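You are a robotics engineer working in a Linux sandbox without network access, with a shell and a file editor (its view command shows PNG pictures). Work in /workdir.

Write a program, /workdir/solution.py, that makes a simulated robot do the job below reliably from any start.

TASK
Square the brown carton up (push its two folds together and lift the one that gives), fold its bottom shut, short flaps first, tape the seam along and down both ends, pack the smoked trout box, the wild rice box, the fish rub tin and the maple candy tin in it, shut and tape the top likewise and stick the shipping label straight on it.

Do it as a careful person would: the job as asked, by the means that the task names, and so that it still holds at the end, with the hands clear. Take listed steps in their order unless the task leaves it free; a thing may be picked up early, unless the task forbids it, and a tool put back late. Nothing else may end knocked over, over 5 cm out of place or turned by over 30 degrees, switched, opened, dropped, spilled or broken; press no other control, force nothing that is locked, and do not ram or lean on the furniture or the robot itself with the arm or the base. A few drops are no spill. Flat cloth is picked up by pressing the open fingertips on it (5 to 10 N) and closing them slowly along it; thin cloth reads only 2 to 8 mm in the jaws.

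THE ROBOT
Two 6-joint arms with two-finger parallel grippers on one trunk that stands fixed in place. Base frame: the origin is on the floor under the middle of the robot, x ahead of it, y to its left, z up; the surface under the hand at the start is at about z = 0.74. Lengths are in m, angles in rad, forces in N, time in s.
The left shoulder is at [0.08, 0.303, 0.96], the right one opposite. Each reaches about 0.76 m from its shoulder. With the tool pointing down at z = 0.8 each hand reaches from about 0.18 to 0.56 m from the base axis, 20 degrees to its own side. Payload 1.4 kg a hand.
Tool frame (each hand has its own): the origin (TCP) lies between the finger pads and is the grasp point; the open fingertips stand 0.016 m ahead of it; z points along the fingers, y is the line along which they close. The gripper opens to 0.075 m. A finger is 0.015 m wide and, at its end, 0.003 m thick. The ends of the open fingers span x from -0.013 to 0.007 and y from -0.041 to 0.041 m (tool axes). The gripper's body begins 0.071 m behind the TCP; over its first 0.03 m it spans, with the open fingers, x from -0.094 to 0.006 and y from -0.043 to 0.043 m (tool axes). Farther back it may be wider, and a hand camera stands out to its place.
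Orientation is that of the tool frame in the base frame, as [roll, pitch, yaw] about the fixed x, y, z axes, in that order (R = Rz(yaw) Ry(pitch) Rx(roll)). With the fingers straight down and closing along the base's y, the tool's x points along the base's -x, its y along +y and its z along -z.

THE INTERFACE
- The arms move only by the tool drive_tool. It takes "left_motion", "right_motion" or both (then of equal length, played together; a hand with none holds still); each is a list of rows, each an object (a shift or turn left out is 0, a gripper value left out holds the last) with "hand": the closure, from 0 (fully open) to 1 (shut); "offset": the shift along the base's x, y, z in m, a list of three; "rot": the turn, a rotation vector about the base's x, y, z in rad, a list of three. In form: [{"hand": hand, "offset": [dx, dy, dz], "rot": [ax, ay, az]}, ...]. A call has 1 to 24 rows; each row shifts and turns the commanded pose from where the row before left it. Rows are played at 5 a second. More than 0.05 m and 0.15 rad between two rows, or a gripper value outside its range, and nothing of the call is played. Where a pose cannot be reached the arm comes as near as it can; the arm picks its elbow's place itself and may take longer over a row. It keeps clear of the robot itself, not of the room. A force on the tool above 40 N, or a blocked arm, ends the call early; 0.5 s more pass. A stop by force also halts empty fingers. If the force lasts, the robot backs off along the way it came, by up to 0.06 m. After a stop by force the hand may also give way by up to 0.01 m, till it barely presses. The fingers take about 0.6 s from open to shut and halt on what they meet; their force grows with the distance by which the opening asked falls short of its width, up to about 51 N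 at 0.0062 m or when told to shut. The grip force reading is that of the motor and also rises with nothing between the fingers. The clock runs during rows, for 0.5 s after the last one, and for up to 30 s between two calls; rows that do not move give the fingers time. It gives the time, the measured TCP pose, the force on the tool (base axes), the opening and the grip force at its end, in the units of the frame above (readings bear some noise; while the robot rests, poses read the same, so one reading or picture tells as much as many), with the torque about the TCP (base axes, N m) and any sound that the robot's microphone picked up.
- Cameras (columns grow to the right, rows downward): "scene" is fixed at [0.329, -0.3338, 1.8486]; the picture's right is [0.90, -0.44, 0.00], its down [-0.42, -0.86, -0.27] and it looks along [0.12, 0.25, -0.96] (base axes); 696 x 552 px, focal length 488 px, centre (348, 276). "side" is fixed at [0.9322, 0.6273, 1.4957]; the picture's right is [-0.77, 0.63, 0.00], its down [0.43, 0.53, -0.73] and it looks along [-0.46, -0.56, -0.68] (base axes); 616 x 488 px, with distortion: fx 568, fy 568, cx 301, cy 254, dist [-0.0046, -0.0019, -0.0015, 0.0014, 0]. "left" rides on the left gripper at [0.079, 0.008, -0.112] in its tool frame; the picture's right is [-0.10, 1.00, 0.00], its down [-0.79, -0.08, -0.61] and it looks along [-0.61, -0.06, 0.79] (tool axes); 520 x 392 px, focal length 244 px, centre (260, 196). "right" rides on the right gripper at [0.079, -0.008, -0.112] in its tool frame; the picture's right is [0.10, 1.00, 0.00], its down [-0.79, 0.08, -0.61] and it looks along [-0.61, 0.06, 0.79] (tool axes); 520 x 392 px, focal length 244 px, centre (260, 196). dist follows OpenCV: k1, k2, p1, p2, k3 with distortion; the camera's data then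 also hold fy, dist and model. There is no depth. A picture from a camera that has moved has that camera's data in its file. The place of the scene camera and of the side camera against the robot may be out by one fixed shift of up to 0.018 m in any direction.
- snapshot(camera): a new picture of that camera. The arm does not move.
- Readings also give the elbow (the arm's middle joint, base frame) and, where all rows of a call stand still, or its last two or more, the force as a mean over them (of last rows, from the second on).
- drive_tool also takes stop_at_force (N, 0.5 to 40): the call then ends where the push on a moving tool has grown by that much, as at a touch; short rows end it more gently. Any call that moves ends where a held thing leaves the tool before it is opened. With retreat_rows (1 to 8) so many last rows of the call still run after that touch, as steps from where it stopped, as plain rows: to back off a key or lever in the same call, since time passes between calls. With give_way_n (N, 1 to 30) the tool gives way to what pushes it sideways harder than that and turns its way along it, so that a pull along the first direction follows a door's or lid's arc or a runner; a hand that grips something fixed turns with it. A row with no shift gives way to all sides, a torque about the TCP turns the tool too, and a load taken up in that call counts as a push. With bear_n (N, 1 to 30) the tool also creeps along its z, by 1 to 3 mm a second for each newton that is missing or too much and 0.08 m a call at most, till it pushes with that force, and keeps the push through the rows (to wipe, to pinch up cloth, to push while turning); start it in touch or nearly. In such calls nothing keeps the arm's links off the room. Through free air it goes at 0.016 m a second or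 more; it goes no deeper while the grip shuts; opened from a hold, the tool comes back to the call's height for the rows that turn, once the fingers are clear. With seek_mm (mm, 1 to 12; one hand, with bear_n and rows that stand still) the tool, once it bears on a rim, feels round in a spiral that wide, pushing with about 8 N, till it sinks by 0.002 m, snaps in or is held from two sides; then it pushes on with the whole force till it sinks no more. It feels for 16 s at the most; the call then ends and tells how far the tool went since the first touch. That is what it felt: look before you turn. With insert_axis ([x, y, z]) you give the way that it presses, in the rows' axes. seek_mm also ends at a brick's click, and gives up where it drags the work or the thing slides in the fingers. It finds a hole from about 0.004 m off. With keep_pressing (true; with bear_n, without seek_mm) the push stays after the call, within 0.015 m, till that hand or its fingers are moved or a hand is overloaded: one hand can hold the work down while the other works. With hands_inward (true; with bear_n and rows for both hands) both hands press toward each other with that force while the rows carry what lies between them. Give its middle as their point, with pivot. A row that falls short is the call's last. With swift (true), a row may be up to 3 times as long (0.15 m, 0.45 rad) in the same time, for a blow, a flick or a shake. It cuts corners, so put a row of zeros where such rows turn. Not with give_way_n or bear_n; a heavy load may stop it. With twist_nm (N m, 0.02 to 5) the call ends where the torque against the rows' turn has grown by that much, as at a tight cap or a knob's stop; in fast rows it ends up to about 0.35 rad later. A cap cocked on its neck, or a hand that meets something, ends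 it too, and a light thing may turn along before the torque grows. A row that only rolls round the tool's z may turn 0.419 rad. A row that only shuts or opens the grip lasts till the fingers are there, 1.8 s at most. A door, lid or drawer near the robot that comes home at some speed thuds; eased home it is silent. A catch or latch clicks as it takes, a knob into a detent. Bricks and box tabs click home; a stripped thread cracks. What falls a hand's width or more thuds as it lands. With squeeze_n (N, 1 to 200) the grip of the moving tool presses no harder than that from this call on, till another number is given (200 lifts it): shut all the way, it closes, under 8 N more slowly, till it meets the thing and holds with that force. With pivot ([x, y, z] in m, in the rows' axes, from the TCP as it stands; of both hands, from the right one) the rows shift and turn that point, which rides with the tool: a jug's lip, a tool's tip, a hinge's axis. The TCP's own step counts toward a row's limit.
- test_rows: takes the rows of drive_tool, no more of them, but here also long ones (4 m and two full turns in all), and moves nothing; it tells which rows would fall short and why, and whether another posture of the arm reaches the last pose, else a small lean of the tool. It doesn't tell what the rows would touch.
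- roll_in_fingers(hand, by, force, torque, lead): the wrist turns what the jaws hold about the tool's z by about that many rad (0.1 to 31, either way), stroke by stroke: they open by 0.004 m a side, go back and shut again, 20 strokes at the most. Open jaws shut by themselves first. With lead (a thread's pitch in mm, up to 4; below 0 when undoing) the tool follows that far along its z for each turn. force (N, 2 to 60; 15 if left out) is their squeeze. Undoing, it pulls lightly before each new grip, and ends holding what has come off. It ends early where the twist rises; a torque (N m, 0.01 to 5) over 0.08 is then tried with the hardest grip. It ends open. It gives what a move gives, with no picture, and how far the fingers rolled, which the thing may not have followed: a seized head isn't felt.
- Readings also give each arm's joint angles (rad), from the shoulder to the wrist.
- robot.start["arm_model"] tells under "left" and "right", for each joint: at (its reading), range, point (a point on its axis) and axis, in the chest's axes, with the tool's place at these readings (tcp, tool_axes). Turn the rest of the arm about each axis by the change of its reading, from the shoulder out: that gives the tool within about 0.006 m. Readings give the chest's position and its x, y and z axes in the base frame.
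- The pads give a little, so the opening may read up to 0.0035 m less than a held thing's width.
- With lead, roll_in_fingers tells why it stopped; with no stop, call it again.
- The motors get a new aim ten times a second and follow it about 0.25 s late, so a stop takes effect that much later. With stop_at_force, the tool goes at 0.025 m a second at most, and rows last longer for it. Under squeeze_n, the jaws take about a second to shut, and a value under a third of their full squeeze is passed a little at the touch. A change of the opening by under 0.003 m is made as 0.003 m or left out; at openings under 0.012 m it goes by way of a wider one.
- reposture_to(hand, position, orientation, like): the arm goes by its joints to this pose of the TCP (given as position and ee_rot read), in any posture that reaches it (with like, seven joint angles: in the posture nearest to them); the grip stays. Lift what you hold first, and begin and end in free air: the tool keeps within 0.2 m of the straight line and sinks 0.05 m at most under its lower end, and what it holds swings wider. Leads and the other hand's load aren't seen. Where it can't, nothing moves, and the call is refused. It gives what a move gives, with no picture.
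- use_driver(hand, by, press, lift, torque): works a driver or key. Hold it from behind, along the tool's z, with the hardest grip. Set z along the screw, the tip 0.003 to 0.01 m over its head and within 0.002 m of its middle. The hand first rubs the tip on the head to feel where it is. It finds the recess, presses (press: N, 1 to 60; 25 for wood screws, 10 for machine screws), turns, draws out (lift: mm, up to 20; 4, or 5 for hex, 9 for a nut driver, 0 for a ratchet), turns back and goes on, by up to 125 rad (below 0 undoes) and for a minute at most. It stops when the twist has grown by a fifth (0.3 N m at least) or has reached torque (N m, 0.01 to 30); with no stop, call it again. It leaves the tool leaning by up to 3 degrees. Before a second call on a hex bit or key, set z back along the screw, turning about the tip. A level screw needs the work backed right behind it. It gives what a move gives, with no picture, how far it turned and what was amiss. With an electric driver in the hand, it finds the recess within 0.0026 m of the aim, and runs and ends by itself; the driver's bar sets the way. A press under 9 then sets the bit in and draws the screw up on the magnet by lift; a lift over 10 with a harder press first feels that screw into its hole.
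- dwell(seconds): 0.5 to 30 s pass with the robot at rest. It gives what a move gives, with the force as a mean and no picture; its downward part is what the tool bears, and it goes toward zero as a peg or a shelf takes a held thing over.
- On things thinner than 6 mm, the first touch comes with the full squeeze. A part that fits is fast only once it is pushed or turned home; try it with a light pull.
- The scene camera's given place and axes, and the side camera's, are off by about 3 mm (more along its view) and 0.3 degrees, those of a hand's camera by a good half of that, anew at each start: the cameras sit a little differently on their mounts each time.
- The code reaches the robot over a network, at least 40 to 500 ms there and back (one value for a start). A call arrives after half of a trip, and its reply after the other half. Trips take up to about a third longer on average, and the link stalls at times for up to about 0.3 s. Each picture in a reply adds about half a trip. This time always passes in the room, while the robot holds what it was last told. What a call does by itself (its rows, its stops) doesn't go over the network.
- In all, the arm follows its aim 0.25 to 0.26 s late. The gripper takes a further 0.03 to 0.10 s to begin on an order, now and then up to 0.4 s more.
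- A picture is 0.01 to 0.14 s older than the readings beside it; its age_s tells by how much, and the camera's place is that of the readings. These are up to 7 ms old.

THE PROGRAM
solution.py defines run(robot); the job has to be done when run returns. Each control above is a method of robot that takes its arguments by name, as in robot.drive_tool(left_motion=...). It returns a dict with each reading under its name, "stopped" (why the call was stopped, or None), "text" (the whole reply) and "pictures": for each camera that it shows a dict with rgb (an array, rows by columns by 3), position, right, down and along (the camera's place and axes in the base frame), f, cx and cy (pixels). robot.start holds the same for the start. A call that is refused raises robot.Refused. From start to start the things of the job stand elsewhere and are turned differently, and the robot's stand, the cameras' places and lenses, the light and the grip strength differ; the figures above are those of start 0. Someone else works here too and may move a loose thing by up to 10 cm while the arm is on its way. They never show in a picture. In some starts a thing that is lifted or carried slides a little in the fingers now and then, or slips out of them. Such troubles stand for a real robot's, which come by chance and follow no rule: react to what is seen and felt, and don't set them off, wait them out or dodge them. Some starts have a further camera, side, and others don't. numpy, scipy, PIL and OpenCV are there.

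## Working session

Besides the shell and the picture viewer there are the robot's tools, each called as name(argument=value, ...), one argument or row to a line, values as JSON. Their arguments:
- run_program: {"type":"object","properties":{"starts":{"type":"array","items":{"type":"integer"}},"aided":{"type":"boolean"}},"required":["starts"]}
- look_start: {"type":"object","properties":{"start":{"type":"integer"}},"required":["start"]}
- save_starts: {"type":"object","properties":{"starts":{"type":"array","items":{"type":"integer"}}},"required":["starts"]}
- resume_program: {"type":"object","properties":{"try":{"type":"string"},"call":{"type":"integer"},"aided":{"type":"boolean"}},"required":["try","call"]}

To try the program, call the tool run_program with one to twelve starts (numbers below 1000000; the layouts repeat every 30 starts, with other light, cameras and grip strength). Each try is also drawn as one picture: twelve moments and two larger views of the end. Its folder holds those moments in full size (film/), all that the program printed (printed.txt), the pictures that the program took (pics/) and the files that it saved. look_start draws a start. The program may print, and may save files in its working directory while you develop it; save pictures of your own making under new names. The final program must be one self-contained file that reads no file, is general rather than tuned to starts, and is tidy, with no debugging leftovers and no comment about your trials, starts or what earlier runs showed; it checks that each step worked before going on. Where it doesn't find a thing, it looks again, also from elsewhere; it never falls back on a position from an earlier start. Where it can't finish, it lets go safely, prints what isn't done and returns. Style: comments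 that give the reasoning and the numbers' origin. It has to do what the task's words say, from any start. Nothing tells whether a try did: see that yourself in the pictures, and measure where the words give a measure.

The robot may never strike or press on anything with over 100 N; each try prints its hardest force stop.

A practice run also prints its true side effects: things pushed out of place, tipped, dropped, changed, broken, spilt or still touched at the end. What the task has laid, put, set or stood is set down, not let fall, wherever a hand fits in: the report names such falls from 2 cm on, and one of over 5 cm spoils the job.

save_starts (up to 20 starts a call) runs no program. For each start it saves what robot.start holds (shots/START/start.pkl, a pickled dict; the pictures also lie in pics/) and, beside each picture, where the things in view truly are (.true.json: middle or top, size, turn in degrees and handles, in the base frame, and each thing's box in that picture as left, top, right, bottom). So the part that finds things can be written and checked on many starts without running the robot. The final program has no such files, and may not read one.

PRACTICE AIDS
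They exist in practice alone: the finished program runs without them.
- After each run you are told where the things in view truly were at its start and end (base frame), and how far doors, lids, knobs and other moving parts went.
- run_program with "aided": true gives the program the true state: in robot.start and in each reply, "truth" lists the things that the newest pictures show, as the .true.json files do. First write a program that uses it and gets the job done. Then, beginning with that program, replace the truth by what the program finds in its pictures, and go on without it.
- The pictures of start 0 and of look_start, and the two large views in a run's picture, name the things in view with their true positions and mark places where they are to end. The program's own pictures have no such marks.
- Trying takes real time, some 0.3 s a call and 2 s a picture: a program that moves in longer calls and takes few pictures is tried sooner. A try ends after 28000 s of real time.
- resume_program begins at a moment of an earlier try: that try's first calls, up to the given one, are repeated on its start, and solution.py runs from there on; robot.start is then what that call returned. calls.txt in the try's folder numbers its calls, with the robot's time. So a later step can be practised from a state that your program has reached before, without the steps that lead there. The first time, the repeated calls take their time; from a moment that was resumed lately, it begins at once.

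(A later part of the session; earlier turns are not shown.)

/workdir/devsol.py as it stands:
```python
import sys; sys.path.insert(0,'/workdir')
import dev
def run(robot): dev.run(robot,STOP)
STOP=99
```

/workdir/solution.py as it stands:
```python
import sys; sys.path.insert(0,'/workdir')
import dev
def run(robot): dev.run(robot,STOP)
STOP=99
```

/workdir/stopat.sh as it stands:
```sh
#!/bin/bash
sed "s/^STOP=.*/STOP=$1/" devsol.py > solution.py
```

resume_program(
  try="111_start61",
  call=630,
  aided=true,
)

```text
start 61: the program ran to its end; ended at 1369 s after 33 calls; force stops 0; side effects: none; picture: runs/112_start61/film.png
truly, at the start (base frame, m): smoked trout box middle [0.35, 0.322, 0.754], turned -91.0 degrees; brown carton inside top [0.462, 0.02, 0.823], turned -125.0 degrees; wild rice box middle [0.446, 0.196, 0.758], turned 177.0 degrees; fish rub tin middle [0.564, 0.247, 0.759], turned -124.0 degrees; maple candy tin middle [0.447, 0.302, 0.759], turned -160.0 degrees; shipping label middle [0.434, -0.541, 0.815], turned -64.0 degrees; brown carton back bottom flap middle [0.333, -0.084, 0.751], turned to 0.0 degrees (shut 90.0, open 0.0); brown carton right bottom flap middle [0.318, -0.111, 0.745], turned to -0.0 degrees (shut 90.0, open 0.0); brown carton left bottom flap middle [0.445, 0.069, 0.748], turned to 0.0 degrees (shut 90.0, open 0.0); brown carton back wall middle [0.407, -0.137, 0.751], turned to 178.0 degrees (shut 90.0, open 0.0); brown carton right wall middle [0.39, -0.161, 0.745], turned to 2.0 degrees (shut 90.0, open 0.0); brown carton front bottom flap middle [0.424, 0.047, 0.742], turned to 0.0 degrees (shut 90.0, open 0.0); brown carton right top flap middle [0.462, -0.211, 0.745], turned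 to -0.0 degrees (shut 90.0, open 0.0); brown carton left wall middle [0.516, 0.019, 0.748], turned to 2.0 degrees (shut 90.0, open 0.0); brown carton back top flap middle [0.482, -0.189, 0.751], turned to 0.0 degrees (shut 90.0, open 0.0); brown carton front top flap middle [0.574, -0.058, 0.742], turned to 0.0 degrees (shut 90.0, open 0.0)
truly, at the end (base frame, m): brown carton middle [0.534, -0.105, 0.792], turned -85.0 degrees; smoked trout box middle [0.449, -0.109, 0.757], turned -175.0 degrees; brown carton inside top [0.453, -0.111, 0.748], turned -85.0 degrees; wild rice box middle [0.451, -0.106, 0.789], turned -174.0 degrees; fish rub tin middle [0.41, -0.045, 0.767], turned 126.0 degrees; maple candy tin middle [0.49, -0.039, 0.767], turned 114.0 degrees; shipping label middle [0.424, -0.119, 0.845], turned 3.0 degrees; label feeder middle [0.458, -0.529, 0.777], turned -64.0 degrees
truly, parts that move: brown carton back bottom flap turns from 90 (shut) to 0 (open) degrees: 0 at the start, -20 to 90.6 on the way, 90 at the end; brown carton right bottom flap turns from 90 (shut) to 0 (open) degrees: -0 at the start, -0 to 156.5 on the way, 91.6 at the end; brown carton left bottom flap turns from 90 (shut) to 0 (open) degrees: 0 at the start, -6.5 to 127.6 on the way, 89.7 at the end; brown carton back wall turns from 90 (shut) to 0 (open) degrees: 178 at the start, 45 to 178 on the way, 88.2 at the end; brown carton right wall turns from 90 (shut) to 0 (open) degrees: 2 at the start, 2 to 135 on the way, 91.8 at the end; brown carton front bottom flap turns from 90 (shut) to 0 (open) degrees: 0 at the start, -1.5 to 90.3 on the way, 90 at the end; brown carton right top flap turns from 90 (shut) to 0 (open) degrees: -0 at the start, -0 to 154.4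 on the way, 93.9 at the end; brown carton left wall turns from 90 (shut) to 0 (open) degrees: 2 at the start, 2 to 135 on the way, 91.8 at the end
663 ok
```

```bash
cd /workdir && cp sol.py old/sol113.py && rm -f resume/*.pkl && ./stopat.sh 99
```

```text
(no output)
```

run_program(
  starts=[119,98,109,111,112,99,104,118,91,96,103,113],
  aided=true,
)

```text
start 119: the program ran to its end; ended at 1321 s after 617 calls; force stops 0; side effects: none; picture: runs/113_start119/film.png
truly, at the start (base frame, m): smoked trout box middle [0.404, 0.457, 0.754], turned 76.0 degrees; brown carton inside top [0.485, 0.15, 0.823], turned -90.0 degrees; wild rice box middle [0.522, 0.451, 0.758], turned -52.0 degrees; fish rub tin middle [0.429, 0.322, 0.759], turned -78.0 degrees; maple candy tin middle [0.651, 0.448, 0.759], turned -158.0 degrees; shipping label middle [0.535, -0.38, 0.815], turned -90.0 degrees; brown carton back bottom flap middle [0.439, -0.01, 0.751], turned to 0.0 degrees (shut 90.0, open 0.0); brown carton right bottom flap middle [0.443, -0.04, 0.745], turned to -0.0 degrees (shut 90.0, open 0.0); brown carton left bottom flap middle [0.442, 0.18, 0.748], turned to 0.0 degrees (shut 90.0, open 0.0); brown carton front bottom flap middle [0.439, 0.15, 0.742], turned to 0.0 degrees (shut 90.0, open 0.0); brown carton back wall middle [0.53, -0.01, 0.751], turned to 178.0 degrees (shut 90.0, open 0.0); brown carton right wall middle [0.53, -0.04, 0.745], turned to 2.0 degrees (shut 90.0, open 0.0); brown carton left wall middle [0.53, 0.18, 0.748], turned to 2.0 degrees (shut 90.0, open 0.0); blue tape gun middle [0.529, -0.219, 0.769], turned 0.0 degrees; brown carton right top flap middle [0.617, -0.04, 0.745], turned to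 -0.0 degrees (shut 90.0, open 0.0); brown carton back top flap middle [0.621, -0.01, 0.751], turned to 0.0 degrees (shut 90.0, open 0.0)
truly, at the end (base frame, m): brown carton middle [0.522, 0.03, 0.792], turned -85.0 degrees; smoked trout box middle [0.435, 0.026, 0.757], turned 5.0 degrees; brown carton inside top [0.44, 0.023, 0.748], turned -85.0 degrees; wild rice box middle [0.437, 0.029, 0.789], turned -174.0 degrees; fish rub tin middle [0.398, 0.092, 0.767], turned -162.0 degrees; maple candy tin middle [0.477, 0.095, 0.767], turned 139.0 degrees; shipping label middle [0.408, 0.023, 0.845], turned 6.0 degrees
truly, parts that move: brown carton back bottom flap turns from 90 (shut) to 0 (open) degrees: 0 at the start, -18.6 to 90.6 on the way, 90 at the end; brown carton right bottom flap turns from 90 (shut) to 0 (open) degrees: -0 at the start, -0 to 155.4 on the way, 91 at the end; brown carton left bottom flap turns from 90 (shut) to 0 (open) degrees: 0 at the start, -5.9 to 128.6 on the way, 89.7 at the end; brown carton front bottom flap turns from 90 (shut) to 0 (open) degrees: 0 at the start, -0.4 to 90.3 on the way, 90 at the end; brown carton back wall turns from 90 (shut) to 0 (open) degrees: 178 at the start, 45 to 178 on the way, 88.3 at the end; brown carton right wall turns from 90 (shut) to 0 (open) degrees: 2 at the start, 2 to 135 on the way, 91.7 at the end; brown carton left wall turns from 90 (shut) to 0 (open) degrees: 2 at the start, 2 to 135 on the way, 91.7 at the end; brown carton right top flap turns from 90 (shut) to 0 (open) degrees: -0 at the start, -0.2 to 155.1 on the way, 94.3 at the end
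617 ok

start 98: the program ran to its end; ended at 1217 s after 660 calls; force stops 0; side effects: none; picture: runs/113_start98/film.png
truly, at the start (base frame, m): brown carton middle [0.382, -0.035, 0.742], turned -119.0 degrees; smoked trout box middle [0.355, 0.342, 0.754], turned 151.0 degrees; brown carton inside top [0.342, -0.014, 0.824], turned -119.0 degrees; wild rice box middle [0.301, 0.182, 0.758], turned 172.0 degrees; fish rub tin middle [0.456, 0.207, 0.759], turned -176.0 degrees; maple candy tin middle [0.538, 0.139, 0.759], turned 142.0 degrees; shipping label middle [0.325, -0.566, 0.815], turned -110.0 degrees; brown carton back wall middle [0.304, -0.175, 0.751], turned to 178.0 degrees (shut 90.0, open 0.0); brown carton back bottom flap middle [0.224, -0.13, 0.751], turned to 0.0 degrees (shut 90.0, open 0.0); brown carton back top flap middle [0.384, -0.219, 0.751], turned to 0.1 degrees (shut 90.0, open 0.0); brown carton left wall middle [0.396, -0.009, 0.749], turned to 2.0 degrees (shut 90.0, open 0.0); brown carton front bottom flap middle [0.302, 0.01, 0.742], turned to 0.0 degrees (shut 90.0, open 0.0); brown carton left bottom flap middle [0.32, 0.034, 0.749], turned to 0.0 degrees (shut 90.0, open 0.0); brown carton front top flap middle [0.461, -0.079, 0.742], turned to 0.0 degrees (shut 90.0, open 0.0); brown carton left top flap middle [0.473, -0.051, 0.749], turned to 0.0 degrees (shut 90.0, open 0.0); blue tape gun middle [0.424, -0.328, 0.769], turned -6.0 degrees
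truly, at the end (base frame, m): brown carton middle [0.529, -0.079, 0.792], turned -84.0 degrees; smoked trout box middle [0.437, -0.089, 0.757], turned -174.0 degrees; brown carton inside top [0.448, -0.088, 0.748], turned -84.0 degrees; wild rice box middle [0.441, -0.084, 0.789], turned -174.0 degrees; fish rub tin middle [0.402, -0.026, 0.767], turned 101.0 degrees; maple candy tin middle [0.483, -0.016, 0.767], turned 63.0 degrees; shipping label middle [0.411, -0.096, 0.845], turned 6.0 degrees; label feeder middle [0.35, -0.575, 0.777], turned -110.0 degrees; blue tape gun middle [0.424, -0.327, 0.769], turned -6.0 degrees
truly, parts that move: brown carton back wall turns from 90 (shut) to 0 (open) degrees: 178 at the start, 45 to 178 on the way, 88.2 at the end; brown carton back bottom flap turns from 90 (shut) to 0 (open) degrees: 0 at the start, -19.7 to 90.4 on the way, 90 at the end; brown carton back top flap turns from 90 (shut) to 0 (open) degrees: 0.1 at the start, -2.4 to 90.3 on the way, 90.3 at the end; brown carton left wall turns from 90 (shut) to 0 (open) degrees: 2 at the start, 2 to 135 on the way, 91.8 at the end; brown carton front bottom flap turns from 90 (shut) to 0 (open) degrees: 0 at the start, -1.5 to 90.4 on the way, 90 at the end; brown carton left bottom flap turns from 90 (shut) to 0 (open) degrees: 0 at the start, -5.4 to 130.1 on the way, 89.7 at the end; brown carton front top flap turns from 90 (shut) to 0 (open) degrees: 0 at the start, -1.9 to 90.4 on the way, 90.2 at the end; brown carton left top flap turns from 90 (shut) to 0 (open) degrees: 0 at the start, -5.5 to 125.3 on the way, 90 at the end
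660 ok

start 109: the program ran to its end; ended at 1183 s after 611 calls; force stops 0; side effects: none; picture: runs/113_start109/film.png
truly, at the start (base frame, m): brown carton middle [0.298, 0.118, 0.742], turned -74.0 degrees; smoked trout box middle [0.236, 0.407, 0.754], turned -85.0 degrees; brown carton inside top [0.255, 0.105, 0.823], turned -74.0 degrees; wild rice box middle [0.359, 0.424, 0.758], turned 171.0 degrees; fish rub tin middle [0.401, 0.308, 0.759], turned -86.0 degrees; maple candy tin middle [0.502, 0.335, 0.759], turned -58.0 degrees; shipping label middle [0.459, -0.416, 0.815], turned -112.0 degrees; brown carton back bottom flap middle [0.256, -0.061, 0.751], turned to 0.0 degrees (shut 90.0, open 0.0); brown carton back wall middle [0.343, -0.035, 0.751], turned to 178.0 degrees (shut 90.0, open 0.0); brown carton front bottom flap middle [0.211, 0.092, 0.742], turned to 0.0 degrees (shut 90.0, open 0.0); brown carton left bottom flap middle [0.206, 0.122, 0.748], turned to 0.0 degrees (shut 90.0, open 0.0); brown carton left wall middle [0.29, 0.147, 0.748], turned to 2.0 degrees (shut 90.0, open 0.0); brown carton back top flap middle [0.431, -0.01, 0.751], turned to 0.0 degrees (shut 90.0, open 0.0); brown carton front top flap middle [0.386, 0.144, 0.742], turned to 0.0 degrees (shut 90.0, open 0.0); brown carton left top flap middle [0.374, 0.172, 0.748], turned to 0.0 degrees (shut 90.0, open 0.0); blue tape gun middle [0.369, -0.237, 0.769], turned -6.0 degrees
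truly, at the end (base frame, m): brown carton middle [0.524, 0.004, 0.792], turned -87.0 degrees; smoked trout box middle [0.435, 0.0, 0.757], turned -176.0 degrees; brown carton inside top [0.443, -0.001, 0.748], turned -87.0 degrees; wild rice box middle [0.435, 0.004, 0.789], turned -176.0 degrees; fish rub tin middle [0.401, 0.065, 0.767], turned -171.0 degrees; maple candy tin middle [0.472, 0.072, 0.767], turned -141.0 degrees; shipping label middle [0.411, -0.005, 0.845], turned 3.0 degrees; label feeder middle [0.483, -0.425, 0.777], turned -112.0 degrees
truly, parts that move: brown carton back bottom flap turns from 90 (shut) to 0 (open) degrees: 0 at the start, -19.2 to 90.4 on the way, 90 at the end; brown carton back wall turns from 90 (shut) to 0 (open) degrees: 178 at the start, 45 to 178 on the way, 88.2 at the end; brown carton front bottom flap turns from 90 (shut) to 0 (open) degrees: 0 at the start, -1.4 to 90.3 on the way, 90 at the end; brown carton left bottom flap turns from 90 (shut) to 0 (open) degrees: 0 at the start, -5.4 to 127.3 on the way, 89.7 at the end; brown carton left wall turns from 90 (shut) to 0 (open) degrees: 2 at the start, 2 to 135 on the way, 91.8 at the end; brown carton back top flap turns from 90 (shut) to 0 (open) degrees: 0 at the start, -1.5 to 90.3 on the way, 90.2 at the end; brown carton front top flap turns from 90 (shut) to 0 (open) degrees: 0 at the start, -0.1 to 90.4 on the way, 90.1 at the end; brown carton left top flap turns from 90 (shut) to 0 (open) degrees: 0 at the start, -5.1 to 126.2 on the way, 89.9 at the end
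611 ok

start 111: the program ran to its end; ended at 1542 s after 682 calls; force stops 0; side effects: none; picture: runs/113_start111/film.png
truly, at the start (base frame, m): brown carton middle [0.421, 0.097, 0.742], turned 12.0 degrees; smoked trout box middle [0.334, 0.402, 0.754], turned -85.0 degrees; brown carton inside top [0.431, 0.054, 0.823], turned 12.0 degrees; wild rice box middle [0.565, 0.547, 0.758], turned -126.0 degrees; fish rub tin middle [0.673, 0.361, 0.759], turned -155.0 degrees; maple candy tin middle [0.482, 0.426, 0.759], turned 100.0 degrees; shipping label middle [0.437, -0.432, 0.815], turned -69.0 degrees; brown carton left bottom flap middle [0.411, 0.005, 0.748], turned to 0.0 degrees (shut 90.0, open 0.0); brown carton left wall middle [0.392, 0.091, 0.748], turned to 2.0 degrees (shut 90.0, open 0.0); brown carton front bottom flap middle [0.441, 0.008, 0.742], turned to 0.0 degrees (shut 90.0, open 0.0); brown carton left top flap middle [0.373, 0.176, 0.748], turned to 0.0 degrees (shut 90.0, open 0.0); brown carton front top flap middle [0.402, 0.186, 0.742], turned to 0.0 degrees (shut 90.0, open 0.0); blue tape gun middle [0.527, -0.189, 0.769], turned 24.0 degrees; brown carton back bottom flap middle [0.597, 0.042, 0.751], turned to 0.0 degrees (shut 90.0, open 0.0); brown carton back wall middle [0.578, 0.131, 0.751], turned to 178.0 degrees (shut 90.0, open 0.0); brown carton right bottom flap middle [0.626, 0.052, 0.745], turned to -0.0 degrees (shut 90.0, open 0.0)
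truly, at the end (base frame, m): brown carton middle [0.522, 0.076, 0.792], turned -85.0 degrees; smoked trout box middle [0.434, 0.07, 0.757], turned -174.0 degrees; brown carton inside top [0.441, 0.07, 0.748], turned -85.0 degrees; wild rice box middle [0.437, 0.072, 0.789], turned -174.0 degrees; fish rub tin middle [0.397, 0.135, 0.767], turned 119.0 degrees; maple candy tin middle [0.477, 0.141, 0.767], turned 19.0 degrees; shipping label middle [0.404, 0.068, 0.845], turned 4.0 degrees; label feeder middle [0.461, -0.423, 0.777], turned -69.0 degrees
truly, parts that move: brown carton left bottom flap turns from 90 (shut) to 0 (open) degrees: 0 at the start, -5.1 to 131.8 on the way, 89.7 at the end; brown carton left wall turns from 90 (shut) to 0 (open) degrees: 2 at the start, 2 to 135 on the way, 91.8 at the end; brown carton front bottom flap turns from 90 (shut) to 0 (open) degrees: 0 at the start, -0.9 to 90.4 on the way, 90 at the end; brown carton left top flap turns from 90 (shut) to 0 (open) degrees: 0 at the start, -4.6 to 125.2 on the way, 90 at the end; brown carton front top flap turns from 90 (shut) to 0 (open) degrees: 0 at the start, -0.5 to 90.4 on the way, 90.1 at the end; brown carton back bottom flap turns from 90 (shut) to 0 (open) degrees: 0 at the start, -18.9 to 90.6 on the way, 90 at the end; brown carton back wall turns from 90 (shut) to 0 (open) degrees: 178 at the start, 45 to 178 on the way, 88.2 at the end; brown carton right bottom flap turns from 90 (shut) to 0 (open) degrees: -0 at the start, -0.5 to 157.2 on the way, 91.3 at the end
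682 ok

start 112: the program ran to its end; ended at 530 s after 243 calls; force stops 10, the hardest at 54 N; side effects: post gun is still touched; picture: runs/113_start112/film.png
truly, at the start (base frame, m): smoked trout box middle [0.249, 0.428, 0.754], turned -83.0 degrees; brown carton inside top [0.481, 0.171, 0.823], turned -174.0 degrees; wild rice box middle [0.355, 0.496, 0.758], turned 67.0 degrees; fish rub tin middle [0.476, 0.517, 0.759], turned -122.0 degrees; maple candy tin middle [0.531, 0.379, 0.759], turned -150.0 degrees; shipping label middle [0.385, -0.38, 0.815], turned -90.0 degrees; brown carton right top flap middle [0.305, 0.02, 0.745], turned to -0.0 degrees (shut 90.0, open 0.0); brown carton back top flap middle [0.336, 0.02, 0.751], turned to 0.0 degrees (shut 90.0, open 0.0); brown carton right wall middle [0.296, 0.107, 0.745], turned to 2.0 degrees (shut 90.0, open 0.0); brown carton back wall middle [0.326, 0.11, 0.751], turned to 178.0 degrees (shut 90.0, open 0.0); brown carton right bottom flap middle [0.287, 0.194, 0.745], turned to -0.0 degrees (shut 90.0, open 0.0); brown carton back bottom flap middle [0.317, 0.201, 0.751], turned to 0.0 degrees (shut 90.0, open 0.0); brown carton front top flap middle [0.495, 0.036, 0.742], turned to 0.0 degrees (shut 90.0, open 0.0); blue tape gun middle [0.379, -0.22, 0.769], turned 0.0 degrees; brown carton left top flap middle [0.524, 0.043, 0.748], turned to 0.0 degrees (shut 90.0, open 0.0); brown carton left wall middle [0.515, 0.13, 0.748], turned to 2.0 degrees (shut 90.0, open 0.0)
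truly, at the end (base frame, m): brown carton middle [0.376, -0.128, 0.871], turned -89.0 degrees; smoked trout box middle [0.249, 0.428, 0.754], turned -83.0 degrees; brown carton inside top [0.458, -0.127, 0.916], turned -89.0 degrees; wild rice box middle [0.355, 0.496, 0.758], turned 67.0 degrees; fish rub tin middle [0.476, 0.517, 0.759], turned -122.0 degrees; maple candy tin middle [0.531, 0.379, 0.759], turned -150.0 degrees; shipping label middle [0.385, -0.38, 0.815], turned -90.0 degrees; blue tape gun middle [0.247, -0.441, 0.769], turned -90.0 degrees; label feeder middle [0.411, -0.38, 0.777], turned -90.0 degrees; brown carton right top flap middle [0.459, -0.24, 0.784], turned to -0.1 degrees (shut 90.0, open 0.0); brown carton right wall middle [0.46, -0.24, 0.871], turned to 89.0 degrees (shut 90.0, open 0.0); brown carton front top flap middle [0.376, -0.128, 0.78], turned to 0.1 degrees (shut 90.0, open 0.0); brown carton right bottom flap middle [0.459, -0.199, 0.915], turned to 94.5 degrees (shut 90.0, open 0.0); brown carton front bottom flap middle [0.408, -0.128, 0.947], turned to 52.8 degrees (shut 90.0, open 0.0); brown carton back top flap middle [0.539, -0.128, 0.78], turned to 1.1 degrees (shut 90.0, open 0.0); brown carton back bottom flap middle [0.507, -0.129, 0.947], turned to 53.2 degrees (shut 90.0, open 0.0)
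truly, parts that move: brown carton right top flap turns from 90 (shut) to 0 (open) degrees: -0 at the start, -0.1 to -0 on the way, -0.1 at the end; brown carton back top flap turns from 90 (shut) to 0 (open) degrees: 0 at the start, -2.5 to 1.8 on the way, 1.1 at the end; brown carton right wall turns from 90 (shut) to 0 (open) degrees: 2 at the start, 2 to 91.9 on the way, 89 at the end; brown carton back wall turns from 90 (shut) to 0 (open) degrees: 178 at the start, 45 to 178 on the way, 91 at the end; brown carton right bottom flap turns from 90 (shut) to 0 (open) degrees: -0 at the start, -0 to 155.8 on the way, 94.5 at the end; brown carton back bottom flap turns from 90 (shut) to 0 (open) degrees: 0 at the start, -19.8 to 90.6 on the way, 53.2 at the end; brown carton front top flap turns from 90 (shut) to 0 (open) degrees: 0 at the start, -1.5 to 3.1 on the way, 0.1 at the end; brown carton left top flap turns from 90 (shut) to 0 (open) degrees: 0 at the start, 0 to 0.3 on the way, 0.2 at the end
The strip is cut short, because an arm stopped (stopped in row 3 (right hand): the force on the tool passed its limit at 46 N (the readings are from after the stop); the commanded pose is now the measured one).
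241 FAILED an arm stopped (stopped in row 1 (right hand): the force on the tool passed its limit at 44 N (the readings are from after the stop); the commanded pose is now the measured one) @tape_bottom:20

start 99: the program ran to its end; ended at 1112 s after 610 calls; force stops 0; side effects: none; picture: runs/113_start99/film.png
truly, at the start (base frame, m): brown carton middle [0.456, 0.091, 0.742], turned -108.0 degrees; smoked trout box middle [0.494, 0.433, 0.754], turned 149.0 degrees; brown carton inside top [0.414, 0.105, 0.823], turned -108.0 degrees; wild rice box middle [0.677, 0.391, 0.758], turned -89.0 degrees; fish rub tin middle [0.527, 0.288, 0.759], turned 164.0 degrees; maple candy tin middle [0.344, 0.409, 0.759], turned -23.0 degrees; shipping label middle [0.437, -0.426, 0.815], turned -93.0 degrees; brown carton back bottom flap middle [0.32, -0.032, 0.751], turned to 0.0 degrees (shut 90.0, open 0.0); brown carton back wall middle [0.407, -0.061, 0.751], turned to 178.0 degrees (shut 90.0, open 0.0); brown carton front bottom flap middle [0.369, 0.12, 0.742], turned to 0.0 degrees (shut 90.0, open 0.0); brown carton left bottom flap middle [0.382, 0.147, 0.748], turned to 0.0 degrees (shut 90.0, open 0.0); brown carton back top flap middle [0.494, -0.089, 0.751], turned to 0.0 degrees (shut 90.0, open 0.0); brown carton left wall middle [0.466, 0.12, 0.748], turned to 2.0 degrees (shut 90.0, open 0.0); brown carton front top flap middle [0.543, 0.063, 0.742], turned to 0.0 degrees (shut 90.0, open 0.0); brown carton left top flap middle [0.549, 0.093, 0.748], turned to 0.0 degrees (shut 90.0, open 0.0); blue tape gun middle [0.519, -0.24, 0.769], turned 2.0 degrees
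truly, at the end (base frame, m): brown carton middle [0.531, 0.005, 0.792], turned -85.0 degrees; smoked trout box middle [0.444, -0.002, 0.757], turned -175.0 degrees; brown carton inside top [0.449, -0.002, 0.748], turned -85.0 degrees; wild rice box middle [0.442, 0.001, 0.789], turned -176.0 degrees; fish rub tin middle [0.403, 0.065, 0.767], turned 80.0 degrees; maple candy tin middle [0.482, 0.071, 0.767], turned -107.0 degrees; shipping label middle [0.403, -0.009, 0.845], turned 5.0 degrees; label feeder middle [0.463, -0.428, 0.777], turned -93.0 degrees
truly, parts that move: brown carton back bottom flap turns from 90 (shut) to 0 (open) degrees: 0 at the start, -20.2 to 90.4 on the way, 90 at the end; brown carton back wall turns from 90 (shut) to 0 (open) degrees: 178 at the start, 45 to 178 on the way, 88.2 at the end; brown carton front bottom flap turns from 90 (shut) to 0 (open) degrees: 0 at the start, -1.4 to 90.3 on the way, 90 at the end; brown carton left bottom flap turns from 90 (shut) to 0 (open) degrees: 0 at the start, -5.8 to 126.3 on the way, 89.7 at the end; brown carton back top flap turns from 90 (shut) to 0 (open) degrees: 0 at the start, -2.1 to 90.3 on the way, 90.2 at the end; brown carton left wall turns from 90 (shut) to 0 (open) degrees: 2 at the start, 2 to 135 on the way, 91.8 at the end; brown carton front top flap turns from 90 (shut) to 0 (open) degrees: 0 at the start, -1.1 to 90.4 on the way, 90.2 at the end; brown carton left top flap turns from 90 (shut) to 0 (open) degrees: 0 at the start, -5.8 to 124.5 on the way, 89.9 at the end
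610 ok

start 104: the program ran to its end; ended at 1395 s after 645 calls; force stops 0; side effects: none; picture: runs/113_start104/film.png
truly, at the start (base frame, m): brown carton middle [0.477, 0.002, 0.742], turned -85.0 degrees; smoked trout box middle [0.508, 0.178, 0.754], turned -6.0 degrees; brown carton inside top [0.433, -0.002, 0.823], turned -85.0 degrees; wild rice box middle [0.527, 0.309, 0.758], turned -112.0 degrees; fish rub tin middle [0.711, 0.177, 0.759], turned -95.0 degrees; maple candy tin middle [0.694, 0.022, 0.759], turned 142.0 degrees; shipping label middle [0.649, -0.559, 0.815], turned -86.0 degrees; brown carton back bottom flap middle [0.401, -0.165, 0.751], turned to 0.0 degrees (shut 90.0, open 0.0); brown carton front bottom flap middle [0.386, -0.006, 0.742], turned to 0.0 degrees (shut 90.0, open 0.0); brown carton right bottom flap middle [0.408, -0.195, 0.745], turned to -0.0 degrees (shut 90.0, open 0.0); brown carton left bottom flap middle [0.387, 0.024, 0.748], turned to 0.0 degrees (shut 90.0, open 0.0); brown carton back wall middle [0.492, -0.157, 0.751], turned to 178.0 degrees (shut 90.0, open 0.0); brown carton right wall middle [0.495, -0.187, 0.745], turned to 2.0 degrees (shut 90.0, open 0.0); brown carton left wall middle [0.474, 0.032, 0.748], turned to 2.0 degrees (shut 90.0, open 0.0); brown carton back top flap middle [0.583, -0.148, 0.751], turned to 0.0 degrees (shut 90.0, open 0.0); brown carton front top flap middle [0.568, 0.011, 0.742], turned to 0.0 degrees (shut 90.0, open 0.0)
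truly, at the end (base frame, m): brown carton middle [0.526, -0.105, 0.792], turned -85.0 degrees; smoked trout box middle [0.441, -0.11, 0.757], turned 6.0 degrees; brown carton inside top [0.445, -0.112, 0.748], turned -85.0 degrees; wild rice box middle [0.444, -0.11, 0.789], turned -174.0 degrees; fish rub tin middle [0.402, -0.053, 0.767], turned 178.0 degrees; maple candy tin middle [0.48, -0.039, 0.767], turned 137.0 degrees; shipping label middle [0.414, -0.119, 0.845], turned 4.0 degrees
truly, parts that move: brown carton back bottom flap turns from 90 (shut) to 0 (open) degrees: 0 at the start, -19.3 to 90.4 on the way, 90 at the end; brown carton front bottom flap turns from 90 (shut) to 0 (open) degrees: 0 at the start, -1.4 to 90.3 on the way, 90 at the end; brown carton right bottom flap turns from 90 (shut) to 0 (open) degrees: -0 at the start, -0 to 154.7 on the way, 90.5 at the end; brown carton left bottom flap turns from 90 (shut) to 0 (open) degrees: 0 at the start, -5.3 to 128.3 on the way, 89.7 at the end; brown carton back wall turns from 90 (shut) to 0 (open) degrees: 178 at the start, 45 to 178 on the way, 88.2 at the end; brown carton right wall turns from 90 (shut) to 0 (open) degrees: 2 at the start, 2 to 135 on the way, 91.8 at the end; brown carton left wall turns from 90 (shut) to 0 (open) degrees: 2 at the start, 2 to 135 on the way, 91.8 at the end; brown carton back top flap turns from 90 (shut) to 0 (open) degrees: 0 at the start, -2.6 to 90.3 on the way, 90.3 at the end
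645 ok

start 118: the program ran to its end; ended at 1229 s after 665 calls; force stops 0; side effects: none; picture: runs/113_start118/film.png
truly, at the start (base frame, m): brown carton middle [0.493, -0.05, 0.742], turned -88.0 degrees; smoked trout box middle [0.36, 0.162, 0.754], turned 65.0 degrees; brown carton inside top [0.448, -0.051, 0.823], turned -88.0 degrees; wild rice box middle [0.498, 0.265, 0.758], turned -148.0 degrees; fish rub tin middle [0.715, 0.164, 0.759], turned -100.0 degrees; maple candy tin middle [0.522, 0.136, 0.759], turned -13.0 degrees; shipping label middle [0.574, -0.583, 0.815], turned -114.0 degrees; brown carton back bottom flap middle [0.406, -0.213, 0.751], turned to 0.0 degrees (shut 90.0, open 0.0); brown carton back wall middle [0.497, -0.21, 0.751], turned to 178.0 degrees (shut 90.0, open 0.0); brown carton front bottom flap middle [0.401, -0.053, 0.742], turned to 0.0 degrees (shut 90.0, open 0.0); brown carton left bottom flap middle [0.405, -0.022, 0.748], turned to 0.0 degrees (shut 90.0, open 0.0); brown carton left wall middle [0.492, -0.02, 0.748], turned to 2.0 degrees (shut 90.0, open 0.0); blue tape gun middle [0.45, -0.386, 0.769], turned 0.0 degrees; brown carton back top flap middle [0.588, -0.208, 0.751], turned to 0.0 degrees (shut 90.0, open 0.0); brown carton front top flap middle [0.584, -0.048, 0.742], turned to 0.0 degrees (shut 90.0, open 0.0); brown carton left top flap middle [0.579, -0.018, 0.748], turned to 0.0 degrees (shut 90.0, open 0.0)
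truly, at the end (base frame, m): brown carton middle [0.53, -0.105, 0.792], turned -87.0 degrees; smoked trout box middle [0.446, -0.106, 0.757], turned 4.0 degrees; brown carton inside top [0.448, -0.109, 0.748], turned -87.0 degrees; wild rice box middle [0.448, -0.103, 0.789], turned -175.0 degrees; fish rub tin middle [0.406, -0.035, 0.767], turned 143.0 degrees; maple candy tin middle [0.478, -0.029, 0.767], turned -88.0 degrees; shipping label middle [0.411, -0.118, 0.846], turned 2.0 degrees; blue tape gun middle [0.447, -0.388, 0.769], turned 0.0 degrees
truly, parts that move: brown carton back bottom flap turns from 90 (shut) to 0 (open) degrees: 0 at the start, -19.8 to 90.6 on the way, 90 at the end; brown carton back wall turns from 90 (shut) to 0 (open) degrees: 178 at the start, 45 to 178 on the way, 88.2 at the end; brown carton front bottom flap turns from 90 (shut) to 0 (open) degrees: 0 at the start, -1.5 to 90.3 on the way, 90 at the end; brown carton left bottom flap turns from 90 (shut) to 0 (open) degrees: 0 at the start, -5.3 to 131.8 on the way, 89.7 at the end; brown carton left wall turns from 90 (shut) to 0 (open) degrees: 2 at the start, 2 to 135 on the way, 91.8 at the end; brown carton back top flap turns from 90 (shut) to 0 (open) degrees: 0 at the start, -1.5 to 90.3 on the way, 90.3 at the end; brown carton front top flap turns from 90 (shut) to 0 (open) degrees: 0 at the start, -0.7 to 90.4 on the way, 90.1 at the end; brown carton left top flap turns from 90 (shut) to 0 (open) degrees: 0 at the start, -5.1 to 125.2 on the way, 90 at the end
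665 ok

start 91: the program ran to its end; ended at 1232 s after 685 calls; force stops 0; side effects: none; picture: runs/113_start91/film.png
truly, at the start (base frame, m): smoked trout box middle [0.35, 0.322, 0.754], turned -91.0 degrees; brown carton inside top [0.462, 0.02, 0.823], turned -125.0 degrees; wild rice box middle [0.446, 0.196, 0.758], turned 177.0 degrees; fish rub tin middle [0.564, 0.247, 0.759], turned -124.0 degrees; maple candy tin middle [0.447, 0.302, 0.759], turned -160.0 degrees; shipping label middle [0.434, -0.541, 0.815], turned -64.0 degrees; brown carton left bottom flap middle [0.445, 0.069, 0.748], turned to 0.0 degrees (shut 90.0, open 0.0); brown carton front bottom flap middle [0.424, 0.047, 0.742], turned to 0.0 degrees (shut 90.0, open 0.0); brown carton back bottom flap middle [0.333, -0.084, 0.751], turned to 0.0 degrees (shut 90.0, open 0.0); brown carton back wall middle [0.407, -0.137, 0.751], turned to 178.0 degrees (shut 90.0, open 0.0); brown carton left wall middle [0.516, 0.019, 0.748], turned to 2.0 degrees (shut 90.0, open 0.0); brown carton back top flap middle [0.482, -0.189, 0.751], turned to 0.0 degrees (shut 90.0, open 0.0); brown carton left top flap middle [0.588, -0.031, 0.748], turned to 0.0 degrees (shut 90.0, open 0.0); brown carton front top flap middle [0.574, -0.058, 0.742], turned to 0.0 degrees (shut 90.0, open 0.0)
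truly, at the end (base frame, m): brown carton middle [0.533, -0.109, 0.792], turned -86.0 degrees; smoked trout box middle [0.446, -0.111, 0.757], turned -177.0 degrees; brown carton inside top [0.451, -0.114, 0.748], turned -86.0 degrees; wild rice box middle [0.445, -0.108, 0.789], turned -177.0 degrees; fish rub tin middle [0.408, -0.05, 0.767], turned 171.0 degrees; maple candy tin middle [0.486, -0.042, 0.767], turned 115.0 degrees; shipping label middle [0.42, -0.11, 0.845], turned 3.0 degrees; label feeder middle [0.458, -0.529, 0.777], turned -64.0 degrees
truly, parts that move: brown carton left bottom flap turns from 90 (shut) to 0 (open) degrees: 0 at the start, -5.6 to 129.5 on the way, 89.7 at the end; brown carton front bottom flap turns from 90 (shut) to 0 (open) degrees: 0 at the start, -1.5 to 90.3 on the way, 90 at the end; brown carton back bottom flap turns from 90 (shut) to 0 (open) degrees: 0 at the start, -20.8 to 90.5 on the way, 90 at the end; brown carton back wall turns from 90 (shut) to 0 (open) degrees: 178 at the start, 45 to 178 on the way, 88.2 at the end; brown carton left wall turns from 90 (shut) to 0 (open) degrees: 2 at the start, 2 to 135 on the way, 91.8 at the end; brown carton back top flap turns from 90 (shut) to 0 (open) degrees: 0 at the start, -2.2 to 90.3 on the way, 90.3 at the end; brown carton left top flap turns from 90 (shut) to 0 (open) degrees: 0 at the start, -6.2 to 127.6 on the way, 90 at the end; brown carton front top flap turns from 90 (shut) to 0 (open) degrees: 0 at the start, -1 to 90.4 on the way, 90.2 at the end
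685 ok

start 96: the program ran to its end; ended at 1087 s after 591 calls; force stops 0; side effects: none; picture: runs/113_start96/film.png
truly, at the start (base frame, m): brown carton middle [0.468, 0.098, 0.742], turned -81.0 degrees; smoked trout box middle [0.306, 0.443, 0.754], turned -101.0 degrees; brown carton inside top [0.424, 0.09, 0.823], turned -81.0 degrees; wild rice box middle [0.491, 0.323, 0.758], turned 97.0 degrees; fish rub tin middle [0.423, 0.432, 0.759], turned 29.0 degrees; maple candy tin middle [0.53, 0.439, 0.759], turned -96.0 degrees; shipping label middle [0.374, -0.471, 0.815], turned -88.0 degrees; label feeder middle [0.4, -0.47, 0.777], turned -88.0 degrees; blue tape gun middle [0.432, -0.274, 0.769], turned 22.0 degrees; brown carton right bottom flap middle [0.413, -0.104, 0.745], turned to -0.0 degrees (shut 90.0, open 0.0); brown carton back bottom flap middle [0.404, -0.075, 0.751], turned to 0.0 degrees (shut 90.0, open 0.0); brown carton back wall middle [0.494, -0.06, 0.751], turned to 178.0 degrees (shut 90.0, open 0.0)
truly, at the end (base frame, m): brown carton middle [0.526, -0.011, 0.792], turned -86.0 degrees; smoked trout box middle [0.437, -0.017, 0.757], turned -176.0 degrees; brown carton inside top [0.444, -0.017, 0.748], turned -86.0 degrees; wild rice box middle [0.437, -0.013, 0.789], turned 5.0 degrees; fish rub tin middle [0.4, 0.052, 0.767], turned -56.0 degrees; maple candy tin middle [0.479, 0.055, 0.767], turned 180.0 degrees; shipping label middle [0.408, -0.02, 0.845], turned 5.0 degrees; label feeder middle [0.4, -0.47, 0.777], turned -88.0 degrees
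truly, parts that move: brown carton right bottom flap turns from 90 (shut) to 0 (open) degrees: -0 at the start, -0 to 154.7 on the way, 90.6 at the end; brown carton back bottom flap turns from 90 (shut) to 0 (open) degrees: 0 at the start, -19 to 90.6 on the way, 90 at the end; brown carton back wall turns from 90 (shut) to 0 (open) degrees: 178 at the start, 45 to 178 on the way, 88.1 at the end; brown carton left bottom flap turns from 90 (shut) to 0 (open) degrees: 0 at the start, -6.3 to 128.3 on the way, 89.7 at the end; brown carton front bottom flap turns from 90 (shut) to 0 (open) degrees: 0 at the start, 0 to 90.3 on the way, 90 at the end; brown carton left wall turns from 90 (shut) to 0 (open) degrees: 2 at the start, 2 to 135 on the way, 91.9 at the end; brown carton left top flap turns from 90 (shut) to 0 (open) degrees: 0 at the start, -5.7 to 124.6 on the way, 89.9 at the end; brown carton front top flap turns from 90 (shut) to 0 (open) degrees: 0 at the start, -0.9 to 90.4 on the way, 90.2 at the end
591 ok

start 103: the program ran to its end; ended at 1203 s after 650 calls; force stops 0; side effects: none; picture: runs/113_start103/film.png
truly, at the start (base frame, m): brown carton middle [0.312, 0.102, 0.742], turned -63.0 degrees; smoked trout box middle [0.251, 0.348, 0.754], turned -104.0 degrees; brown carton inside top [0.272, 0.082, 0.823], turned -63.0 degrees; wild rice box middle [0.362, 0.378, 0.758], turned -118.0 degrees; fish rub tin middle [0.48, 0.46, 0.759], turned -114.0 degrees; maple candy tin middle [0.535, 0.276, 0.759], turned -4.0 degrees; shipping label middle [0.329, -0.447, 0.815], turned -62.0 degrees; brown carton back bottom flap middle [0.303, -0.082, 0.751], turned to 0.0 degrees (shut 90.0, open 0.0); brown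 carton front bottom flap middle [0.231, 0.061, 0.742], turned to 0.0 degrees (shut 90.0, open 0.0); brown carton back wall middle [0.385, -0.041, 0.751], turned to 178.0 degrees (shut 90.0, open 0.0); brown carton left bottom flap middle [0.221, 0.089, 0.748], turned to 0.0 degrees (shut 90.0, open 0.0); brown carton left wall middle [0.299, 0.129, 0.748], turned to 2.0 degrees (shut 90.0, open 0.0); brown carton back top flap middle [0.466, 0.001, 0.751], turned to 0.0 degrees (shut 90.0, open 0.0); brown carton front top flap middle [0.394, 0.143, 0.742], turned to 0.0 degrees (shut 90.0, open 0.0); brown carton left top flap middle [0.377, 0.168, 0.748], turned to 0.0 degrees (shut 90.0, open 0.0); blue tape gun middle [0.415, -0.248, 0.769], turned 4.0 degrees
truly, at the end (base frame, m): brown carton middle [0.531, 0.006, 0.792], turned -85.0 degrees; smoked trout box middle [0.44, 0.001, 0.757], turned -174.0 degrees; brown carton inside top [0.449, -0.002, 0.748], turned -85.0 degrees; wild rice box middle [0.441, 0.002, 0.789], turned -174.0 degrees; fish rub tin middle [0.405, 0.06, 0.767], turned 161.0 degrees; maple candy tin middle [0.482, 0.07, 0.767], turned -87.0 degrees; shipping label middle [0.407, 0.001, 0.845], turned 6.0 degrees; label feeder middle [0.351, -0.435, 0.777], turned -62.0 degrees
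truly, parts that move: brown carton back bottom flap turns from 90 (shut) to 0 (open) degrees: 0 at the start, -20.3 to 90.8 on the way, 90 at the end; brown carton front bottom flap turns from 90 (shut) to 0 (open) degrees: 0 at the start, -1.3 to 90.3 on the way, 90 at the end; brown carton back wall turns from 90 (shut) to 0 (open) degrees: 178 at the start, 45 to 178 on the way, 88.2 at the end; brown carton left bottom flap turns from 90 (shut) to 0 (open) degrees: 0 at the start, -5.8 to 145.4 on the way, 89.7 at the end; brown carton left wall turns from 90 (shut) to 0 (open) degrees: 2 at the start, 2 to 135 on the way, 91.8 at the end; brown carton back top flap turns from 90 (shut) to 0 (open) degrees: 0 at the start, -2.1 to 90.3 on the way, 90.3 at the end; brown carton front top flap turns from 90 (shut) to 0 (open) degrees: 0 at the start, -1 to 90.4 on the way, 90.2 at the end; brown carton left top flap turns from 90 (shut) to 0 (open) degrees: 0 at the start, -5.5 to 128.5 on the way, 90 at the end
650 ok

start 113: the program ran to its end; ended at 1239 s after 644 calls; force stops 0; side effects: none; picture: runs/113_start113/film.png
truly, at the start (base frame, m): brown carton middle [0.488, 0.127, 0.742], turned -82.0 degrees; smoked trout box middle [0.528, 0.463, 0.754], turned 90.0 degrees; brown carton inside top [0.444, 0.121, 0.823], turned -82.0 degrees; wild rice box middle [0.359, 0.311, 0.758], turned -111.0 degrees; fish rub tin middle [0.363, 0.444, 0.759], turned 51.0 degrees; maple candy tin middle [0.599, 0.327, 0.759], turned -26.0 degrees; shipping label middle [0.354, -0.459, 0.815], turned -85.0 degrees; brown carton back bottom flap middle [0.42, -0.044, 0.751], turned to 0.0 degrees (shut 90.0, open 0.0); brown carton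 right bottom flap middle [0.428, -0.073, 0.745], turned to -0.0 degrees (shut 90.0, open 0.0); brown carton front bottom flap middle [0.398, 0.114, 0.742], turned to 0.0 degrees (shut 90.0, open 0.0); brown carton left bottom flap middle [0.397, 0.145, 0.748], turned to 0.0 degrees (shut 90.0, open 0.0); brown carton back wall middle [0.511, -0.031, 0.751], turned to 178.0 degrees (shut 90.0, open 0.0); brown carton right wall middle [0.515, -0.061, 0.745], turned to 2.0 degrees (shut 90.0, open 0.0); brown carton left wall middle [0.484, 0.157, 0.748], turned to 2.0 degrees (shut 90.0, open 0.0); blue tape gun middle [0.422, -0.255, 0.769], turned -23.0 degrees; brown carton back top flap middle [0.601, -0.018, 0.751], turned to 0.0 degrees (shut 90.0, open 0.0)
truly, at the end (base frame, m): brown carton middle [0.527, -0.023, 0.792], turned -87.0 degrees; smoked trout box middle [0.441, -0.025, 0.757], turned 3.0 degrees; brown carton inside top [0.446, -0.027, 0.748], turned -87.0 degrees; wild rice box middle [0.443, -0.023, 0.789], turned -176.0 degrees; fish rub tin middle [0.407, 0.038, 0.767], turned -31.0 degrees; maple candy tin middle [0.488, 0.046, 0.767], turned -116.0 degrees; shipping label middle [0.404, -0.036, 0.845], turned 3.0 degrees; label feeder middle [0.38, -0.457, 0.777], turned -85.0 degrees
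truly, parts that move: brown carton back bottom flap turns from 90 (shut) to 0 (open) degrees: 0 at the start, -19.9 to 90.6 on the way, 90 at the end; brown carton right bottom flap turns from 90 (shut) to 0 (open) degrees: -0 at the start, -0.5 to 155.1 on the way, 90.7 at the end; brown carton front bottom flap turns from 90 (shut) to 0 (open) degrees: 0 at the start, -1.5 to 90.3 on the way, 90 at the end; brown carton left bottom flap turns from 90 (shut) to 0 (open) degrees: 0 at the start, -6 to 125.2 on the way, 89.7 at the end; brown carton back wall turns from 90 (shut) to 0 (open) degrees: 178 at the start, 45 to 178 on the way, 88.3 at the end; brown carton right wall turns from 90 (shut) to 0 (open) degrees: 2 at the start, 2 to 135 on the way, 91.7 at the end; brown carton left wall turns from 90 (shut) to 0 (open) degrees: 2 at the start, 2 to 135 on the way, 91.7 at the end; brown carton back top flap turns from 90 (shut) to 0 (open) degrees: 0 at the start, -1.6 to 90.3 on the way, 90.3 at the end
644 ok
```

```bash
cd /workdir && ./lg 113_112 205 245 | cut -c1-260; cat runs/113_start112/printed.txt | tail -8 | cut -c1-600
```

```text
205 = fit_carton (438,-105 h0.1 (54.5 53.8 97.5 95 3) 0.583) T B[89 95 51 52]
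206 hold_seam:1839 L[-1,0,-6 r1 w57.3] 
208 hold_seam:1841 L[-3,3,8 r0 w56.8] D96 B[90 95 90 90] 
209 = fit_carton (440,-106 h0.9 () 0.732) T B[90 95 90 90]
210 = spot_gun 228,-347 h-90.0 T -
212 take_gun:1261 R[-3,0,-2 r0 w54.6] B[90 95 90 90] G 231,-342,769 y-89 t0 
215 = share still_there 0.027
215 = still_there True 
216 reach:429 R[0,-1,-1 r0 w54.6] B[90 95 90 90] 
217 take_gun:1264 R[0,-1,-1 r0 w21.9] B[90 95 90 90] G 228,-342,769 y-89 t0 
218 take_gun:1268 R[-7,-5,-1 r2 w21.9] B[90 95 90 90] G 217,-355,907 y-87 t33 
219 = gun_seat ((0.0105 -0 0.0267) -40.7) T h -54,4,-1 tilt -37.3
220 set_down:1292 R[0,-9,3 r3 w21.8] B[90 95 90 90] G 228,-359,775 y-89 t1 
227 set_down:1296 R[0,0,0 r0 w21.8] B[89 95 77 76] G 225,-365,769 y-90 t0 
228 lay_tape:1997 L[-4,17,-12 r5] B[- 94 53 53] G 226,-365,769 y-90 t0 
229 use_gun:2030 R[-8,9,-8 r3 w21.8] B[88 94 53 53] G 213,-354,918 y-91 t4 
231 use_gun:2036 R[-7,11,-26 r3 w21.8] B[88 94 53 53] G 446,-332,1100 y-72 t97 
232 = gun_seat ((0.0072 0 0.0171) -5.61) T h -59,1,12 tilt -7.5
234 set_down:1292 R[-5,-1,-4 r1 w21.8] B[- 94 53 53] G 225,-343,771 y-89 t1 
241 set_down:1296 R[0,0,0 r0 w21.8] B[- 94 53 53] G 230,-347,769 y-90 t0 
== 241 FAILED an arm stopped (stopped in row 1 (right hand): the force on the tool passed its limit at 44 N (the readings are from after the stop); the commanded pose is now the measured one
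The strip is cut short, because an arm stopped (stopped in row 3 (right hand): the force on the tool passed its limit at 46 N (the readings are from after the stop); the commanded pose is now the measured one).
241 FAILED an arm stopped (stopped in row 1 (right hand): the force on the tool passed its limit at 44 N (the readings are from after the stop); the commanded pose is now the measured one) @tape_bottom:20
```

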